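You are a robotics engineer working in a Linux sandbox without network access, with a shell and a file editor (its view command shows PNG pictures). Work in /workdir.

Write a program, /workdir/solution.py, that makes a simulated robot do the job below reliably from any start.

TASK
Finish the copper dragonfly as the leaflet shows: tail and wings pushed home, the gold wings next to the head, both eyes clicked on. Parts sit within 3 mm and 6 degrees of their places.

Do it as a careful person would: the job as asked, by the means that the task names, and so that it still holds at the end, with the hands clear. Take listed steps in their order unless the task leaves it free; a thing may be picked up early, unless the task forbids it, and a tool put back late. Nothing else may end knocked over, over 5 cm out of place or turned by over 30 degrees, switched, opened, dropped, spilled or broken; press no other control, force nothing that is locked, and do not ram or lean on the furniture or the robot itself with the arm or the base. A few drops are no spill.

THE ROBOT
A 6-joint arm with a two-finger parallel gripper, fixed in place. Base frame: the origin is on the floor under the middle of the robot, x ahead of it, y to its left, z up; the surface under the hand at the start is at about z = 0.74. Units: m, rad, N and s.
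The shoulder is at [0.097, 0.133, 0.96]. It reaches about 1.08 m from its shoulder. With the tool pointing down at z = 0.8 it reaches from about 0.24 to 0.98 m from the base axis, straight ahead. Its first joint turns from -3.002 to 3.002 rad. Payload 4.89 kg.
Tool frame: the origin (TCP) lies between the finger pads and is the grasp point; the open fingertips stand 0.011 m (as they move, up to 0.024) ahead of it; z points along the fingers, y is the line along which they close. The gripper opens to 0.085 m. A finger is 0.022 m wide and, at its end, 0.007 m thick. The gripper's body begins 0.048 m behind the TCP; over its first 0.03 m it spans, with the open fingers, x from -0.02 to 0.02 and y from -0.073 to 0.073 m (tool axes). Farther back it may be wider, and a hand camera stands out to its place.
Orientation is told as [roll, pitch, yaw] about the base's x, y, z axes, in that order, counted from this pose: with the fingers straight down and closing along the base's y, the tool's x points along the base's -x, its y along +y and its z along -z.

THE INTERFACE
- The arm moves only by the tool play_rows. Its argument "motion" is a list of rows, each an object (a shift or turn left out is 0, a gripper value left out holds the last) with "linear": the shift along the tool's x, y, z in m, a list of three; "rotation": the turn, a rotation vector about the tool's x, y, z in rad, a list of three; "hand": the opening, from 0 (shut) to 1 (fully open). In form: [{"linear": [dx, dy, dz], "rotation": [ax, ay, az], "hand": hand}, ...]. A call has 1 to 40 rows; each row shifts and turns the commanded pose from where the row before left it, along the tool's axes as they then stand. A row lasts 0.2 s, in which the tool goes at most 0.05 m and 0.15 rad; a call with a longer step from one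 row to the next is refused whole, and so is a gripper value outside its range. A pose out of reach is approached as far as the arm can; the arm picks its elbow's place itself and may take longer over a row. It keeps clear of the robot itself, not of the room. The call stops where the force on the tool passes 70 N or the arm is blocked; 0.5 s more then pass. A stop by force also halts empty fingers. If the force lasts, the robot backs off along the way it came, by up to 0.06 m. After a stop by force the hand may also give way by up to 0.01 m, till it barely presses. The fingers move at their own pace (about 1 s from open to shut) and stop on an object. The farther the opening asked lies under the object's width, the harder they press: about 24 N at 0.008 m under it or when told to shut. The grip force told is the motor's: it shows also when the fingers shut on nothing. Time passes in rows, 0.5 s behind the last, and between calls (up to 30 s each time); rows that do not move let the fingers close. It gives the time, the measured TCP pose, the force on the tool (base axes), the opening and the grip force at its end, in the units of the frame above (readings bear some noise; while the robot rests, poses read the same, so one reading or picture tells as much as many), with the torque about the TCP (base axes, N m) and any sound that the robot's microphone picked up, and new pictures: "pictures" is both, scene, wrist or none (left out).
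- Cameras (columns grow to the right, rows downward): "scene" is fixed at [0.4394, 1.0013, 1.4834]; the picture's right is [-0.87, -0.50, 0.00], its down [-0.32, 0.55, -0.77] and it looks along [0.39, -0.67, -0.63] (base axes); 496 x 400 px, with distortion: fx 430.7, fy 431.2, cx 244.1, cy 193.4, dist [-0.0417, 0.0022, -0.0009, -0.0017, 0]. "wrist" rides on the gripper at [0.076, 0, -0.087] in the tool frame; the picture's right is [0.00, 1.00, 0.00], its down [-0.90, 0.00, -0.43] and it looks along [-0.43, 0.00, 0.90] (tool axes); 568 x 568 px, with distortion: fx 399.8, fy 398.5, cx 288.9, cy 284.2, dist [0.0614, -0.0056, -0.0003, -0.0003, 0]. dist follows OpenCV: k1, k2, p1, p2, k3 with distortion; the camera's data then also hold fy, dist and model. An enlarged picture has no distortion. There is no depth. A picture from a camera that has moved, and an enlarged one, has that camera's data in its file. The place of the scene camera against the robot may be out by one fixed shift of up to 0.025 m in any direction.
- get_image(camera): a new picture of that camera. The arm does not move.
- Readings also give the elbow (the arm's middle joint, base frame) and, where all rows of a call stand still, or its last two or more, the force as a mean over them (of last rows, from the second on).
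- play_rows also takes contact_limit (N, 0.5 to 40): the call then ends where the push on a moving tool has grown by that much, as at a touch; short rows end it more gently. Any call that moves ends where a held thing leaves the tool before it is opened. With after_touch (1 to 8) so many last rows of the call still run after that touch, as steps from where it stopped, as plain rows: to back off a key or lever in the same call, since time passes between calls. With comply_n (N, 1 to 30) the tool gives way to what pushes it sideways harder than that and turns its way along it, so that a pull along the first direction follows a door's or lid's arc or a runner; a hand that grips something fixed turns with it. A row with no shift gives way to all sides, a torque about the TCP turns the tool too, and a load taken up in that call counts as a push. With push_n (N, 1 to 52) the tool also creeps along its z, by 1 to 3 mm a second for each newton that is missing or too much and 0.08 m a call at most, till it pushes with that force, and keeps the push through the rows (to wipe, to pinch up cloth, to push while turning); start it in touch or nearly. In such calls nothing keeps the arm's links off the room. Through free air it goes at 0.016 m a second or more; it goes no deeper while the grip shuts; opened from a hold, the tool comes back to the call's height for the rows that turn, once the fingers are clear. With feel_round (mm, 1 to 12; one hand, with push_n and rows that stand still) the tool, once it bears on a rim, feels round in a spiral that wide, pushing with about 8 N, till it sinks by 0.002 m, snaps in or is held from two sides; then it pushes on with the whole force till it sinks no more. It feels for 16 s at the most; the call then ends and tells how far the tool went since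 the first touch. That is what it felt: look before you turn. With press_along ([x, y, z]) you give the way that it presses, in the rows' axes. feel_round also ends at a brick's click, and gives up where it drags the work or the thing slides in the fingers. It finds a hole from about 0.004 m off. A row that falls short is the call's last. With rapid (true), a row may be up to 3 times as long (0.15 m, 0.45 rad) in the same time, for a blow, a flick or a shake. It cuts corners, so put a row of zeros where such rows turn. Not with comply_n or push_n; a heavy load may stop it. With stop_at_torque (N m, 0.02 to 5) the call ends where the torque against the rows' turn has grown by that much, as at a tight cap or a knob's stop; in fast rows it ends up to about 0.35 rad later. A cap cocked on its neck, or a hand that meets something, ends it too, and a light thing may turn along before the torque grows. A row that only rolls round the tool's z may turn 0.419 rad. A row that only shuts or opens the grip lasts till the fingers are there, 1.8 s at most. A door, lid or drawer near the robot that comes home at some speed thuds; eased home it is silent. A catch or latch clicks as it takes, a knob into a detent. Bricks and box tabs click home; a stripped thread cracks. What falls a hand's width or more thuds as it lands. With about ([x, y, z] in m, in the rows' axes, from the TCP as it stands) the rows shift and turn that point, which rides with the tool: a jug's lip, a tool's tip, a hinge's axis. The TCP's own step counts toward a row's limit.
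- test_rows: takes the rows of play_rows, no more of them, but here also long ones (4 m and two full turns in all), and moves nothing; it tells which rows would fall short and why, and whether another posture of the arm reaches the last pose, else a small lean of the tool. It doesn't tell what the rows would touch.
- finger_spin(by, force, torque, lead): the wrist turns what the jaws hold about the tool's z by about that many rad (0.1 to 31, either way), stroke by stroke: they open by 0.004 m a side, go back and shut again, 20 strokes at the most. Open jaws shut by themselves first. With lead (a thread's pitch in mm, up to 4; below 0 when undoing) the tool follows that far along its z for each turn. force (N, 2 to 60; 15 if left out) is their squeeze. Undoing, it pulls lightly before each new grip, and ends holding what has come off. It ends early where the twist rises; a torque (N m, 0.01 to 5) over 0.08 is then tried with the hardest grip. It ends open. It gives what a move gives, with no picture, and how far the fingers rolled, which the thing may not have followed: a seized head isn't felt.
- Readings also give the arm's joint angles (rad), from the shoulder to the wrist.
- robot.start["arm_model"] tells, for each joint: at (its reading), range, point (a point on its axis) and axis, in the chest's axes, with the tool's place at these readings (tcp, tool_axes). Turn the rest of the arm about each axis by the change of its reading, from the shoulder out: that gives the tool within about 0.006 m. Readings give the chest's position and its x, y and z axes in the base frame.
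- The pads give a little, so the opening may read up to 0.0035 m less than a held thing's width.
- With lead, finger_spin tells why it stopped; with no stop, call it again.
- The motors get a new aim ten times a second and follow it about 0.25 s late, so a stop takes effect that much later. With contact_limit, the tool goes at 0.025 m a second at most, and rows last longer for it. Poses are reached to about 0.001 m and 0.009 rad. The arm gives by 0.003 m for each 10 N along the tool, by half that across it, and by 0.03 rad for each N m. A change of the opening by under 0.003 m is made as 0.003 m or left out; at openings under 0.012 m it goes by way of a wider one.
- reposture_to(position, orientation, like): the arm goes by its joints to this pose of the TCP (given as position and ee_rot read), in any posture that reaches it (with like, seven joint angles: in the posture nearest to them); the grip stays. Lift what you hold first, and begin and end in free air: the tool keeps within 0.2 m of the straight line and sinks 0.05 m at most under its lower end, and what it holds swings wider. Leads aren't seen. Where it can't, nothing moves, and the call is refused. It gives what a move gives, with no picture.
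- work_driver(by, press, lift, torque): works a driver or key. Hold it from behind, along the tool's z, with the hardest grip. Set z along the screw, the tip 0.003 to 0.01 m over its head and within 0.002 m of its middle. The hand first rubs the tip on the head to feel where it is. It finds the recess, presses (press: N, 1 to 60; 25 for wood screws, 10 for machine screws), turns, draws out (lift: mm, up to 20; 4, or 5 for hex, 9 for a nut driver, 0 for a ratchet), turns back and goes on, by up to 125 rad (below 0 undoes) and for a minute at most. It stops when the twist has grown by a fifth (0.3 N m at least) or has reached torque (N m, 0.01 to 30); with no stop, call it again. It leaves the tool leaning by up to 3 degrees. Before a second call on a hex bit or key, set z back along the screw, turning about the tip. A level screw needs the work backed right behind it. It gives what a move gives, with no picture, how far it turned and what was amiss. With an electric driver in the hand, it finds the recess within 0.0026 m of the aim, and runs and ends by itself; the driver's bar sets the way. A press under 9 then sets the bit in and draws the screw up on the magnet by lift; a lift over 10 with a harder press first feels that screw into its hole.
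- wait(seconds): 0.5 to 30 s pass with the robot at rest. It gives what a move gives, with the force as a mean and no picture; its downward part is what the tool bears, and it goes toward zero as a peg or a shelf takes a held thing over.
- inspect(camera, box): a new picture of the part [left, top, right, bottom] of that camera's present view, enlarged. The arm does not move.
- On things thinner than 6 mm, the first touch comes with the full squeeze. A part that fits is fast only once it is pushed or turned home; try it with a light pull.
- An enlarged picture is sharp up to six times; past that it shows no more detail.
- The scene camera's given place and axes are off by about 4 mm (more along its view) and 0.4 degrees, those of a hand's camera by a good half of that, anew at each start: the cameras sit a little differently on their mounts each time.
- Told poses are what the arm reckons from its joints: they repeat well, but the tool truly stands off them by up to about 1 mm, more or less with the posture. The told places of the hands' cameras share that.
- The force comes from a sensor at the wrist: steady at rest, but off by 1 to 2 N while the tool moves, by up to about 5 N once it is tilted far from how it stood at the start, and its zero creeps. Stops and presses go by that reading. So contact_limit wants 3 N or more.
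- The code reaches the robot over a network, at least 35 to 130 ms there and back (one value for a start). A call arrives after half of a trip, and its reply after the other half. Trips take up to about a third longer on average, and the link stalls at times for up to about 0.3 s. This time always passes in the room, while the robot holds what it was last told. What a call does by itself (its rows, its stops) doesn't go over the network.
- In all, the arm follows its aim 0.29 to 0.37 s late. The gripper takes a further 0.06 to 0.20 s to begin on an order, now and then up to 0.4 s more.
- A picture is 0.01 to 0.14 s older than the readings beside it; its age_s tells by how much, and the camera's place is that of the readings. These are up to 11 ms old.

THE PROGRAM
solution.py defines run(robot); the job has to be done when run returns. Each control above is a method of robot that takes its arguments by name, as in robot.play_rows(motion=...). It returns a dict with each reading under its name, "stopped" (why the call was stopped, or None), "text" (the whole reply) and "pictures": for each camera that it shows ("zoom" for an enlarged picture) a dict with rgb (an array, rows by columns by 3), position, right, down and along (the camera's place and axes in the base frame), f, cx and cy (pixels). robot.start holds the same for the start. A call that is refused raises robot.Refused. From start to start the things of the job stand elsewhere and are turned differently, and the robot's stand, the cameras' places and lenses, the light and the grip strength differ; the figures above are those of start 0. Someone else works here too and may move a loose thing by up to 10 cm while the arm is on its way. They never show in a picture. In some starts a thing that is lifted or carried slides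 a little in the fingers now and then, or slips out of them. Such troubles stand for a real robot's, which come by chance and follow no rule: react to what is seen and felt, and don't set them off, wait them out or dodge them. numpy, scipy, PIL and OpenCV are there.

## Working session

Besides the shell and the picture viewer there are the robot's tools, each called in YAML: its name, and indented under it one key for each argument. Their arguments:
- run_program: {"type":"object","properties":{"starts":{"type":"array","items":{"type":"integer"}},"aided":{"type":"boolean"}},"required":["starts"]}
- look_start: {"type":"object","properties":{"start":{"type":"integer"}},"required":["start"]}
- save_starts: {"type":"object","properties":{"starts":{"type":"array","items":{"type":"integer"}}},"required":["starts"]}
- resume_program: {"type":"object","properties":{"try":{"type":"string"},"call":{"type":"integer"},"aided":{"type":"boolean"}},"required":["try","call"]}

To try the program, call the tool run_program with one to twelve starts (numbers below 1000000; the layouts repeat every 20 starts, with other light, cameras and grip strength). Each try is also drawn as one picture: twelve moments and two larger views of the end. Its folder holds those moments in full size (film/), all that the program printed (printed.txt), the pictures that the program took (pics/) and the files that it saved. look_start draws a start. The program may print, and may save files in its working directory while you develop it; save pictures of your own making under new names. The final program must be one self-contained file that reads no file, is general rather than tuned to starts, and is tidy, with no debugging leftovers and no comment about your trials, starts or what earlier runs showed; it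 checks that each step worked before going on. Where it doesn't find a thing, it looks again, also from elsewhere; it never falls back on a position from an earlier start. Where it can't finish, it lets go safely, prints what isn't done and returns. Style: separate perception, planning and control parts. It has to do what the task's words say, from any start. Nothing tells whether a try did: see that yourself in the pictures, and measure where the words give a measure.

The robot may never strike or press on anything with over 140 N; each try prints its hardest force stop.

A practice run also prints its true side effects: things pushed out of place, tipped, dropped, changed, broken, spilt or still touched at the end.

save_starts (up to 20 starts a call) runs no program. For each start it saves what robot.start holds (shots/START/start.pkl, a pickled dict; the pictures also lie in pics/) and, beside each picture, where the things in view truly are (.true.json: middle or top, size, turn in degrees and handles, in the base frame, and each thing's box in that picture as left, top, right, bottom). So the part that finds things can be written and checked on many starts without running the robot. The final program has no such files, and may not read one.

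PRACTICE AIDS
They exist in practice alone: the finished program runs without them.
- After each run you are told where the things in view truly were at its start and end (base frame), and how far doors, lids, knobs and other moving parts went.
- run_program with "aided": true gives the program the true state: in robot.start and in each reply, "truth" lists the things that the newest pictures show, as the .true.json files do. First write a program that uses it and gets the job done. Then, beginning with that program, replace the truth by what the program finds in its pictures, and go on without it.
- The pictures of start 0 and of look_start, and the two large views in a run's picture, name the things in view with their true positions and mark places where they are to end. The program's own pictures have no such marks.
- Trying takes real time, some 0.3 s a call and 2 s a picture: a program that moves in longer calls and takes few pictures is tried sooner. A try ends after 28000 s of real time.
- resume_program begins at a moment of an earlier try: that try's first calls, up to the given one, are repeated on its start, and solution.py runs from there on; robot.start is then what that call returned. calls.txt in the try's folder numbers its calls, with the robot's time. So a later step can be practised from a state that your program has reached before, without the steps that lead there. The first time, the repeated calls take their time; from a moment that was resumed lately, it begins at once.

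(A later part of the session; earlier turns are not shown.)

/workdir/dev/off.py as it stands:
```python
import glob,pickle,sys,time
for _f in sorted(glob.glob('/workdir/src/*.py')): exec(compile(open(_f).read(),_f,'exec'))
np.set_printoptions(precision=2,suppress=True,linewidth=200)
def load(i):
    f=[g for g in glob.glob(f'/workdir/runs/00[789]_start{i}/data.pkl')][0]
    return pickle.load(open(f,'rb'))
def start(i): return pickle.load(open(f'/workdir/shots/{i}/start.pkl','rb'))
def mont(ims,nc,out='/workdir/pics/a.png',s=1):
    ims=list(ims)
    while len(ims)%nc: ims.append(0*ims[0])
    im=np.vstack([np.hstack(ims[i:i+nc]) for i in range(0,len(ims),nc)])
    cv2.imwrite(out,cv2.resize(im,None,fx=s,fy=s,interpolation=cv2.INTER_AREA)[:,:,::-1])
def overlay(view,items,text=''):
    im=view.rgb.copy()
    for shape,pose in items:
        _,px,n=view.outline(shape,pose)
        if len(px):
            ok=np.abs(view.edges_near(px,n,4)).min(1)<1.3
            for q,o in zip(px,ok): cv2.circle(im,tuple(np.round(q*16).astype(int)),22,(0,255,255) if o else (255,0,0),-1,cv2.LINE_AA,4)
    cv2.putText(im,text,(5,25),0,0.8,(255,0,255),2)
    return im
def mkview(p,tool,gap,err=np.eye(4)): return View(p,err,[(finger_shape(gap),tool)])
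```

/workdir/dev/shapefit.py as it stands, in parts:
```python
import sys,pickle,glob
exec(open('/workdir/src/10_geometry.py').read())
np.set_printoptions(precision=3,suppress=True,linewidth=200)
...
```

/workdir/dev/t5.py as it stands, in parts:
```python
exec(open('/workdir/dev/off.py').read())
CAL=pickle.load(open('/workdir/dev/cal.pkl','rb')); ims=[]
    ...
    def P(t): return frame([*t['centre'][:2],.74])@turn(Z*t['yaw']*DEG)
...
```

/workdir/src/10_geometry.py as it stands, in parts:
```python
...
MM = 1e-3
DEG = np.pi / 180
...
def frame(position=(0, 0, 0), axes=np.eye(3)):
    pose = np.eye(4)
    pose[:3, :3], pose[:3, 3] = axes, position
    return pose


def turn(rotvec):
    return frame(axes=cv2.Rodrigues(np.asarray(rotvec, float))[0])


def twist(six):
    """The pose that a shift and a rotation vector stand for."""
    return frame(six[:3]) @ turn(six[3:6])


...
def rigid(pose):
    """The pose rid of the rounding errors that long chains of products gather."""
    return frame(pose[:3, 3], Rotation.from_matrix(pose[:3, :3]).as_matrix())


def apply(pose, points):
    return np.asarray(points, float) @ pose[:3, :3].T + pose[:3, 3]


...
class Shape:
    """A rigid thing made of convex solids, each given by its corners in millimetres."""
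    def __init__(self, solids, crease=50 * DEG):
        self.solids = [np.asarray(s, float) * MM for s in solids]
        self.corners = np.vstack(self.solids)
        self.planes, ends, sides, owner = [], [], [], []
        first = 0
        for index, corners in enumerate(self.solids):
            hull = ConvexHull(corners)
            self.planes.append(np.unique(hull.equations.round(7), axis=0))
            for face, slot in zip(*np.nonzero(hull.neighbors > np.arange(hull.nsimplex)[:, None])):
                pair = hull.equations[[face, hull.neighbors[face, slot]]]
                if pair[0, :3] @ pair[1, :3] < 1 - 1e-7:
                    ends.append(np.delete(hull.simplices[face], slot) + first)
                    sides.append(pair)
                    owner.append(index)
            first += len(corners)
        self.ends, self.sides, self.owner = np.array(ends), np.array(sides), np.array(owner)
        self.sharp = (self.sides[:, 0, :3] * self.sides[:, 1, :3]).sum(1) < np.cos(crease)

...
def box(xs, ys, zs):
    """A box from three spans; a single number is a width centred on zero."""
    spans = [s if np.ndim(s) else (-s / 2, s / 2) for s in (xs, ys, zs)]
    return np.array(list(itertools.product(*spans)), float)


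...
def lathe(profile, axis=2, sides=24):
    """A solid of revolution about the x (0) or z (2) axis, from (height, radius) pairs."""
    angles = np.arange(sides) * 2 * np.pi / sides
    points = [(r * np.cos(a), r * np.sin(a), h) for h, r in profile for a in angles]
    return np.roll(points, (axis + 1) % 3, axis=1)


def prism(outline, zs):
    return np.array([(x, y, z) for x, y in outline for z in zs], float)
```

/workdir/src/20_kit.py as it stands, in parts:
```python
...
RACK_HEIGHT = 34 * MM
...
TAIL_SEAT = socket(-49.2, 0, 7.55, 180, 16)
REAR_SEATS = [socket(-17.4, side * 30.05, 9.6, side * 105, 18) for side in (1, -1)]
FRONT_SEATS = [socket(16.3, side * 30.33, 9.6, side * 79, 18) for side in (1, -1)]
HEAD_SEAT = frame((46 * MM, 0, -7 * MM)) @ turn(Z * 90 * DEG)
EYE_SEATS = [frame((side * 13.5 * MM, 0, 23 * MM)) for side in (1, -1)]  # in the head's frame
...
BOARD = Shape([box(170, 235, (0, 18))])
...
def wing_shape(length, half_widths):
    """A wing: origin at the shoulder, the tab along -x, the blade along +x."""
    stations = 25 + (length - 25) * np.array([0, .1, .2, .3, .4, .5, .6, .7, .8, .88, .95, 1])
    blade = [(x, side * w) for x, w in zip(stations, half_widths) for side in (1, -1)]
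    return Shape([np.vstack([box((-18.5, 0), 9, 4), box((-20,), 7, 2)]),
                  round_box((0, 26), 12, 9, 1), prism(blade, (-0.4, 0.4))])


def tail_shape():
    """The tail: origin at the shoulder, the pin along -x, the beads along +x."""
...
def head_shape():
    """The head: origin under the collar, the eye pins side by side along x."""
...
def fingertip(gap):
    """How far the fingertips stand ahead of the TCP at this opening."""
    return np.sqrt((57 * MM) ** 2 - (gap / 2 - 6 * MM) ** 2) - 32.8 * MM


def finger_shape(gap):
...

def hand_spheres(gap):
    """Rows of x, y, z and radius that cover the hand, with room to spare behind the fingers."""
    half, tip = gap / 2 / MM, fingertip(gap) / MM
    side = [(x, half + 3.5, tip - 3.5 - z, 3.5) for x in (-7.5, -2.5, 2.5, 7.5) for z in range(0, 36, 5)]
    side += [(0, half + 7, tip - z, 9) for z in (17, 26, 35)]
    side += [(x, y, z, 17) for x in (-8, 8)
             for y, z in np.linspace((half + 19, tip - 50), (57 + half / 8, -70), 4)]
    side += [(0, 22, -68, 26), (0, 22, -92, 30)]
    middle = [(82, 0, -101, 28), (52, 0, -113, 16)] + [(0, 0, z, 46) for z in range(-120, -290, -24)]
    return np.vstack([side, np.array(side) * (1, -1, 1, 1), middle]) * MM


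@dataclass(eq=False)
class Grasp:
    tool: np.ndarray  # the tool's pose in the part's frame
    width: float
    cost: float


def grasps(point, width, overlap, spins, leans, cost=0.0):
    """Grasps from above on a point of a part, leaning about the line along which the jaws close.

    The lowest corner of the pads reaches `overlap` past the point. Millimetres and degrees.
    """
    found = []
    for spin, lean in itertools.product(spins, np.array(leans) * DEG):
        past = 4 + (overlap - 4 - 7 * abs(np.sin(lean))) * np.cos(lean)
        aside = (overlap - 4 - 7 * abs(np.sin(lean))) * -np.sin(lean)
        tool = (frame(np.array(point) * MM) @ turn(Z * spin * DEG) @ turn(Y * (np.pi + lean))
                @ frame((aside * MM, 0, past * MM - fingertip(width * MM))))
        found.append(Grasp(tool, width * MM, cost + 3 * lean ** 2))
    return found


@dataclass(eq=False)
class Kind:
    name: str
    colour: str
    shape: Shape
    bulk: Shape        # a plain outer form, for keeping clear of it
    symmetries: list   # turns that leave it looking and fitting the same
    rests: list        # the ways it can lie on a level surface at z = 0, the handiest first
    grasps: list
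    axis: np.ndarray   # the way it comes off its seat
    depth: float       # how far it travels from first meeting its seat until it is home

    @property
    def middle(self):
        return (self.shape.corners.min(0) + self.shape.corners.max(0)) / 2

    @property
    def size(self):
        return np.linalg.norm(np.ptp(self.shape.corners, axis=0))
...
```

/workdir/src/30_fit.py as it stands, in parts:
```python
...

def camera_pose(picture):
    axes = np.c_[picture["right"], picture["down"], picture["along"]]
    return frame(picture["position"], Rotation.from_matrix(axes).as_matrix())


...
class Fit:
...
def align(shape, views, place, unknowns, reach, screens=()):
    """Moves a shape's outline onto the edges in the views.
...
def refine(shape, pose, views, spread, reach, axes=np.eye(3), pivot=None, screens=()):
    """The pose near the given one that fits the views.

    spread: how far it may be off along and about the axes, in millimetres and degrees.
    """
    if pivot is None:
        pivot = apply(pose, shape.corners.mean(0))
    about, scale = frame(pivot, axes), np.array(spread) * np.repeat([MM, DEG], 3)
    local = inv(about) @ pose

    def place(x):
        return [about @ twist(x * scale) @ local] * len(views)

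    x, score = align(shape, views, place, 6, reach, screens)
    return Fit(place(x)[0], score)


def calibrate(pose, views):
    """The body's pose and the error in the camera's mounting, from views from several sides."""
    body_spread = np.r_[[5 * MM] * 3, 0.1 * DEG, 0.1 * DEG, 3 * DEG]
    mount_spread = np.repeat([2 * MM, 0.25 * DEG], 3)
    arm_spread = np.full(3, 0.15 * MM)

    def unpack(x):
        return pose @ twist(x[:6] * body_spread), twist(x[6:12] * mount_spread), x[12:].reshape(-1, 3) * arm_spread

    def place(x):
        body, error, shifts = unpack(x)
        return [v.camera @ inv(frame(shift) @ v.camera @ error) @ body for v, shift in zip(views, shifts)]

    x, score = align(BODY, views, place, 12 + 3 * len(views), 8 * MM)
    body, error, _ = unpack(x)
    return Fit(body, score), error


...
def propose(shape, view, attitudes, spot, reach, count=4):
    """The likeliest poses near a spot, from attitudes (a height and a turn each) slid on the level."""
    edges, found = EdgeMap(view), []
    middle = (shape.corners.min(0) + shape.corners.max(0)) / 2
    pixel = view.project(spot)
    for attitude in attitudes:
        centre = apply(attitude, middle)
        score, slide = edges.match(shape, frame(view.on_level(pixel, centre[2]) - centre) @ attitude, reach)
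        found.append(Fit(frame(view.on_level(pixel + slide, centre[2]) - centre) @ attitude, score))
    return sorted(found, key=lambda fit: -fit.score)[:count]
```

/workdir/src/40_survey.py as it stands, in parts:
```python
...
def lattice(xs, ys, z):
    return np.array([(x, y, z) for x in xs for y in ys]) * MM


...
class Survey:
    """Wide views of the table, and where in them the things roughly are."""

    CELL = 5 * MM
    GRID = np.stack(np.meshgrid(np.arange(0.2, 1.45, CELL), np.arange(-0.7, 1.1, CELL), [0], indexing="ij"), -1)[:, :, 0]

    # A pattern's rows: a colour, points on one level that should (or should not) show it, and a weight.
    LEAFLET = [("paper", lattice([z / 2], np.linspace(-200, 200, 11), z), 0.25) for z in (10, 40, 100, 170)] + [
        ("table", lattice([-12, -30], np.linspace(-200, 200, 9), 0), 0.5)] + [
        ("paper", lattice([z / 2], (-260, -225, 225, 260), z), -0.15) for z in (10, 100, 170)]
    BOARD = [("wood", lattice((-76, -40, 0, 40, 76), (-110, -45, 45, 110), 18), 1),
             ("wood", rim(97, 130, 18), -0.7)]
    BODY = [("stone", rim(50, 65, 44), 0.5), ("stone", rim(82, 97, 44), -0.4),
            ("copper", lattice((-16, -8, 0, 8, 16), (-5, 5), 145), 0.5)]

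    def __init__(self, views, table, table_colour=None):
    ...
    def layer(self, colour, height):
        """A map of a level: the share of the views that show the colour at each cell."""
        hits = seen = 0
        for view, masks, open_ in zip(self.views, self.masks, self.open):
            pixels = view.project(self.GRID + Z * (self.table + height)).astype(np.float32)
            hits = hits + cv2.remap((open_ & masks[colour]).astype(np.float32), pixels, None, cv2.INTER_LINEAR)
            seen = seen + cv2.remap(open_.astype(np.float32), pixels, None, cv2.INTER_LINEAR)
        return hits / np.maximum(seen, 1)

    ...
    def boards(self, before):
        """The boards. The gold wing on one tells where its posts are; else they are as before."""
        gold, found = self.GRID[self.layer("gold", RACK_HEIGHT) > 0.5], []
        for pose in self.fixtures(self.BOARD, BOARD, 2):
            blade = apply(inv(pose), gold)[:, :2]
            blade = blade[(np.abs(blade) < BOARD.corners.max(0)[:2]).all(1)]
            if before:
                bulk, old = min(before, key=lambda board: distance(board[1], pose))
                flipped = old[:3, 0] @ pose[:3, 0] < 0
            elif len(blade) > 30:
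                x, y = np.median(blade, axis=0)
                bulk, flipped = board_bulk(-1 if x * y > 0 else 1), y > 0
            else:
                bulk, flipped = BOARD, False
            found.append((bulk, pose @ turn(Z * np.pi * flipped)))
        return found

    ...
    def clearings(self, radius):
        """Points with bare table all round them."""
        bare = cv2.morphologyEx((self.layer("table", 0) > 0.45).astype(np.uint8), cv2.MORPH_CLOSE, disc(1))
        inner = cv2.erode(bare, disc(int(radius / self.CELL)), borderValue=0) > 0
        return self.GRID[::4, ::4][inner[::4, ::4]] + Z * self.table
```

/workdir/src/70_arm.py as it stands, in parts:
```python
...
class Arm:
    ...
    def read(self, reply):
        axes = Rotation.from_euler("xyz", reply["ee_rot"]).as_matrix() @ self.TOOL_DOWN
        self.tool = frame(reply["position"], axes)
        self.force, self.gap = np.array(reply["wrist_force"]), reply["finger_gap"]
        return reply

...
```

```bash
cd /workdir && python3 - <<'E'
s=open('/workdir/src/40_survey.py').read()
s=s.replace('''the share of the views that show the colour at each cell."""''','''the share of the views that show the colour at each cell; 0.5 if unseen."""''')
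s=s.replace("return hits / np.maximum(seen, 1)","return (hits + 0.01) / (seen + 0.02)")
s=s.replace('self.layer("gold", RACK_HEIGHT) > 0.5','self.layer("gold", RACK_HEIGHT) > 0.55').replace('self.layer("table", 0) > 0.45','self.layer("table", 0) > 0.55')
a=s.index("    LEAFLET = "); b=s.index("    BOARD = ")
s=s[:a]+'''    LEAFLET = [*(("paper", lattice([z / 2], np.linspace(-200, 200, 11), z), 0.2) for z in (10, 40, 100, 170)),
               *(("paper", lattice([z / 2], (-260, -225, 225, 260), z), -0.1) for z in (10, 40, 100)),
               ("table", lattice((-12, -30), np.linspace(-200, 200, 9), 0), 0.15),
               ("paper", lattice((-12, -30), np.linspace(-200, 200, 9), 0), -0.25),
               ("table", lattice([5], np.linspace(-200, 200, 11), 10), -0.3)]
'''+s[b:]
open('/workdir/src/40_survey.py','w').write(s)

# ---------------- kit
s=open('/workdir/src/20_kit.py').read()
s=s.replace("def hand_spheres(gap):","@lru_cache(maxsize=64)\ndef hand_spheres(gap):")
a=s.index("@dataclass(eq=False)\nclass Kind:")
s=s[:a]+'''@dataclass(eq=False)
class Kind:
    name: str
    colour: str
    shape: Shape
    bulk: Shape        # a plain outer form, for keeping clear of it
    symmetries: list   # turns that leave it looking and fitting the same
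    rests: list        # the ways it can lie on a level surface at z = 0, the handiest first
    grasps: list
    axis: np.ndarray   # the way it comes off its seat
    depth: float       # how far it travels from first meeting its seat until it is home
    racked: bool = False
    snaps: bool = False

    @cached_property
    def size(self):
        return np.linalg.norm(np.ptp(self.shape.corners, axis=0))

    @cached_property
    def skin(self):
        """Points spread over the edges of its bulk."""
        points = np.vstack([np.linspace(a, b, int(np.linalg.norm(b - a) / 0.012) + 2)
                            for a, b in self.bulk.corners[self.bulk.ends]])
        return points[np.unique(np.floor(points / 0.009), axis=0, return_index=True)[1]]


def spins_about(axis, count):
    return [turn(axis * 2 * np.pi * k / count) for k in range(count)]


def resting(shape, rotvec):
    pose = turn(np.array(rotvec) * DEG)
    return frame(-Z * apply(pose, shape.corners)[:, 2].min()) @ pose


def either_way(*angles):
    return [0, *angles, *(-angle for angle in angles)]


def wing_kind(name, colour, length, half_widths):
    shape, half = wing_shape(length, half_widths), max(half_widths)
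    blade = [(x, side * w) for x, w in ((26, 7), (55, half), (length - 15, half), (length, 8)) for side in (1, -1)]
    bulk = Shape([box((-20, 0), 9, 4), box((0, 26), 12, 9), prism(blade, (-2, 2))])
    by_block = (grasps((13, 0, 0), 12, 10, (0,), either_way(10, 20))
                + grasps((13, 0, 0), 12, 10, (180,), either_way(10, 20), cost=0.3)
                + grasps((13, 0, 0), 12, 2.5, (0,), either_way(10, 20, 35), cost=0.4)
                + grasps((13, 0, 0), 12, 2.5, (180,), either_way(10, 20, 35), cost=0.7))
    return Kind(name, colour, shape, bulk, spins_about(X, 2), [resting(shape, (0, 1, 0))],
                by_block, X, 20 * MM, racked=True)


def tail_kind():
    shape = tail_shape()
    bulk = Shape([lathe([(-20, 4), (0, 4)], 0, 8), lathe([(0, 8), (120, 5)], 0, 8)])
    by_beads = (grasps((29, 0, 0), 14.6, 10, (0,), either_way(12, 24, 36))
                + grasps((29, 0, 0), 14.6, 10, (180,), either_way(12, 24, 36), cost=0.3)
                + grasps((29, 0, 0), 14.6, 4.5, (0, 180), either_way(18, 36), cost=0.6)
                + grasps((48, 0, 0), 13.6, 4.5, (0, 180), either_way(24), cost=0.9))
    return Kind("tail", "copper", shape, bulk, spins_about(X, 24), [resting(shape, (0, 1.6, 0))],
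                by_beads, X, 20 * MM, racked=True)


def head_kind():
    shape = head_shape()
    plate = [(sx * x, sy * y) for x, y in ((24.3, 5), (15, 11.5)) for sx in (1, -1) for sy in (1, -1)]
    bulk = Shape([lathe([(0, 11.5), (13, 11.5)], sides=8), prism(plate, (13, 23)), box(32, 5, (23, 29))])
    by_plate = (grasps((0, 0, 18.5), 23, 11, (0,), either_way(12, 24, 36))
                + grasps((0, 0, 18.5), 23, 2.5, (0,), (0,), cost=0.5)
                + grasps((0, 0, 18.5), 49, 9, (90,), either_way(15, 30, 43, 55, 70, 87, 110, 145), cost=0.1)
                + grasps((0, 0, 18.5), 49, 2.5, (90,), (0,), cost=0.5))
    return Kind("head", "copper", shape, bulk, spins_about(Z, 2),
                [resting(shape, (tilt, 0, 0)) for tilt in (0, 87, 145)], by_plate, Z, 12 * MM)


def eye_kind():
    shape = Shape([lathe([(0, 8.5), (9.3, 8.5), (13.4, 7.05), (15.9, 3.6), (16.5, 0.5)], sides=32)])
    by_side = (grasps((0, 0, 6), 17, 3, (0,), either_way(12, 24))
               + grasps((0, 0, 6), 17, 3, (0,), (40, -40, 55, -55, 90, -90), cost=0.2))
    return Kind("eye", "blue", shape, Shape([lathe([(0, 8.8), (16.5, 8.8)], sides=12)]), spins_about(Z, 24),
                [resting(shape, (tilt, 0, 0)) for tilt in (0, 90)], by_side, Z, 6 * MM, snaps=True)


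GREEN_WING = wing_kind("green wing", "green", 115, (6.6, 10.9, 14.5, 17.4, 19.5, 20.8, 21, 20, 17.4, 13.8, 9.2, 3))
GOLD_WING = wing_kind("gold wing", "gold", 130, (4.9, 8.7, 11.7, 13.9, 15.1, 15.5, 15.1, 14, 11.9, 9.4, 6.4, 2.3))
TAIL, HEAD, EYE = tail_kind(), head_kind(), eye_kind()


@dataclass(eq=False)
class Step:
    name: str
    kind: Kind
    seat: np.ndarray   # in the frame of the part that it goes on
    on: "Step" = None  # the step that fitted that part; None for the body


HEAD_STEP = Step("head", HEAD, HEAD_SEAT)
STEPS = [Step("tail", TAIL, TAIL_SEAT),
         Step("left green wing", GREEN_WING, REAR_SEATS[0]), Step("right green wing", GREEN_WING, REAR_SEATS[1]),
         Step("left gold wing", GOLD_WING, FRONT_SEATS[0]), Step("right gold wing", GOLD_WING, FRONT_SEATS[1]),
         HEAD_STEP,
         Step("left eye", EYE, EYE_SEATS[0], HEAD_STEP), Step("right eye", EYE, EYE_SEATS[1], HEAD_STEP)]


@dataclass(eq=False)
class Part:
    kind: Kind
    pose: np.ndarray

    @property
    def middle(self):
        return apply(self.pose, self.kind.shape.middle)
'''
s=s.replace('''    width: float
    cost: float
''','''    width: float
    cost: float = 0.0
    lean: float = 0.0
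''').replace("Grasp(tool, width * MM, cost + 3 * lean ** 2)","Grasp(tool, width * MM, cost, lean)")
a=s.index("        past = 4 +"); b=s.index("        found.append(Grasp")
s=s[:a]+'''        slant = lean if abs(lean) < 60 * DEG else 0.0
        sink = (overlap - 11 * abs(np.sin(slant)) - 4 * np.cos(slant)) * MM
        tool = (frame(np.array(point) * MM) @ turn(Z * spin * DEG) @ turn(Y * (np.pi + lean))
                @ frame((-sink * np.sin(slant), 0, sink * np.cos(slant) + 4 * MM - fingertip(width * MM))))
'''+s[b:]
open('/workdir/src/20_kit.py','w').write(s)

s=open('/workdir/src/10_geometry.py').read()
s=s.replace('''        self.corners = np.vstack(self.solids)
''','''        self.corners = np.vstack(self.solids)
        self.middle = (self.corners.min(0) + self.corners.max(0)) / 2
''')
open('/workdir/src/10_geometry.py','w').write(s)
s=open('/workdir/src/30_fit.py').read()
s=s.replace('''    middle = (shape.corners.min(0) + shape.corners.max(0)) / 2
''','').replace("apply(attitude, middle)","apply(attitude, shape.middle)")
s=s.replace('''        pivot = apply(pose, shape.corners.mean(0))''','''        pivot = apply(pose, shape.middle)''')
s=s.replace('''    def place(x):
        return [about @ twist(x * scale) @ local] * len(views)

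    x, score = align(shape, views, place, 6, reach, screens)''','''    def place(x):
        first = about @ twist(x[:6] * scale) @ local
        return [first] + [frame(shift * ARM_ERROR) @ first for shift in x[6:].reshape(-1, 3)]

    x, score = align(shape, views, place, 3 + 3 * len(views), reach, screens)''')
s=s.replace("return Fit(place(x)[0], score)","return Fit(rigid(place(x)[0]), score)")
s=s.replace('''    arm_spread = np.full(3, 0.15 * MM)
''','').replace("* arm_spread","* ARM_ERROR")
s=s.replace('''def camera_pose(picture):''','''ARM_ERROR = 0.15 * MM  # the weight given to the told poses when views from several places are joined


def camera_pose(picture):''')
open('/workdir/src/30_fit.py','w').write(s)
E
cat > /tmp/a.py <<'E'
exec(open('/workdir/dev/off.py').read())
# draw pad vs part for each grasp (side view in the plane of the pad)
ims=[]
for k,idx in ((GREEN_WING,[0,2,4,10,11,12,13,16]),(HEAD,[8,11,12,13,14,16,19,20]),(EYE,[0,1,2,5,7,8,9,10])):
    for i in idx:
        g=k.grasps[i]; im=np.full((200,200,3),255,np.uint8); u=np.cross(g.tool[:3,1],Z)
        def px(P): return np.c_[100+P@u/MM*3-(36 if k.racked else 0),130-P[:,2]/MM*3].astype(np.int32)
        for s in k.shape.solids: cv2.fillConvexPoly(im,cv2.convexHull(px(s)),(200,120,60))
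        cv2.polylines(im,[cv2.convexHull(px(apply(g.tool,finger_shape(g.width).solids[0])))],True,(0,0,0))
        cv2.putText(im,'%d %d'%(i,round(g.lean/DEG)),(3,190),0,.5,(0,0,255)); ims.append(im)
mont(ims,8)
E
python3 /tmp/a.py; python3 dev/t5.py | cut -c1-28 | paste - - - -
```

```text
0 L 0.74/0.50 (4 -94 90) B 0	1 L 0.88/0.52 (3 -96 90) B 0	2 L 0.85/0.55 (3 -97 90) B 0	3 L 0.88/0.57 (1 -94 90) B 0
4 L 0.91/0.49 (1 -94 90) B 0	5 L 0.87/0.45 (2 -94 90) B 0	6 L 0.83/0.58 (4 -95 90) B 0	7 L 0.77/0.55 (2 -95 90) B 0
8 L 0.90/0.54 (3 -94 90) B 0	9 L 0.89/0.48 (1 -95 90) B 0	10 L 0.86/0.47 (7 -93 90) B 	11 L 0.88/0.49 (3 -91 90) B 
12 L 0.88/0.50 (2 -93 90) B 	13 L 0.92/0.50 (1 -94 90) B 	14 L 0.84/0.61 (1 -96 90) B 	15 L 0.80/0.47 (1 -96 90) B 
16 L 0.89/0.59 (2 -95 90) B 	17 L 0.89/0.50 (2 -96 90) B 	18 L 0.85/0.49 (1 -99 90) B 	19 L 0.86/0.48 (1 -97 90) B 
```

View /workdir/pics/a.png

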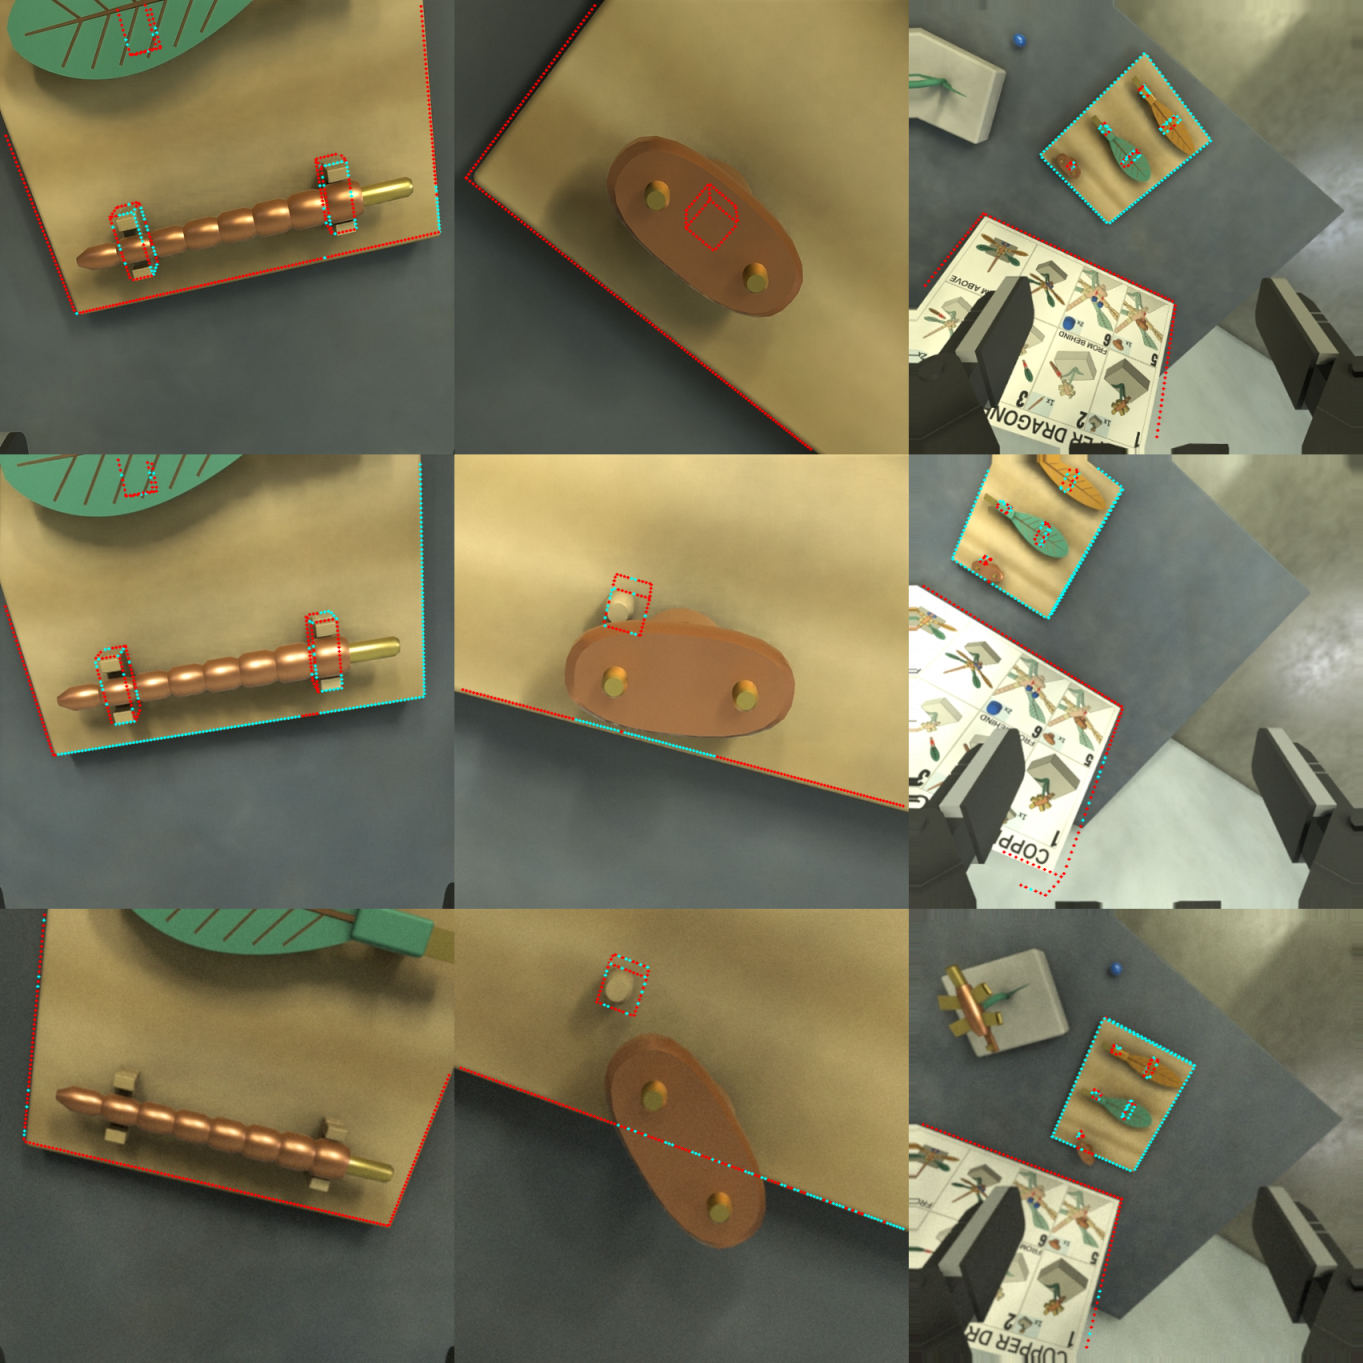

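```bash
cd /workdir && python3 /tmp/a.py
```

```text
(no output)
```

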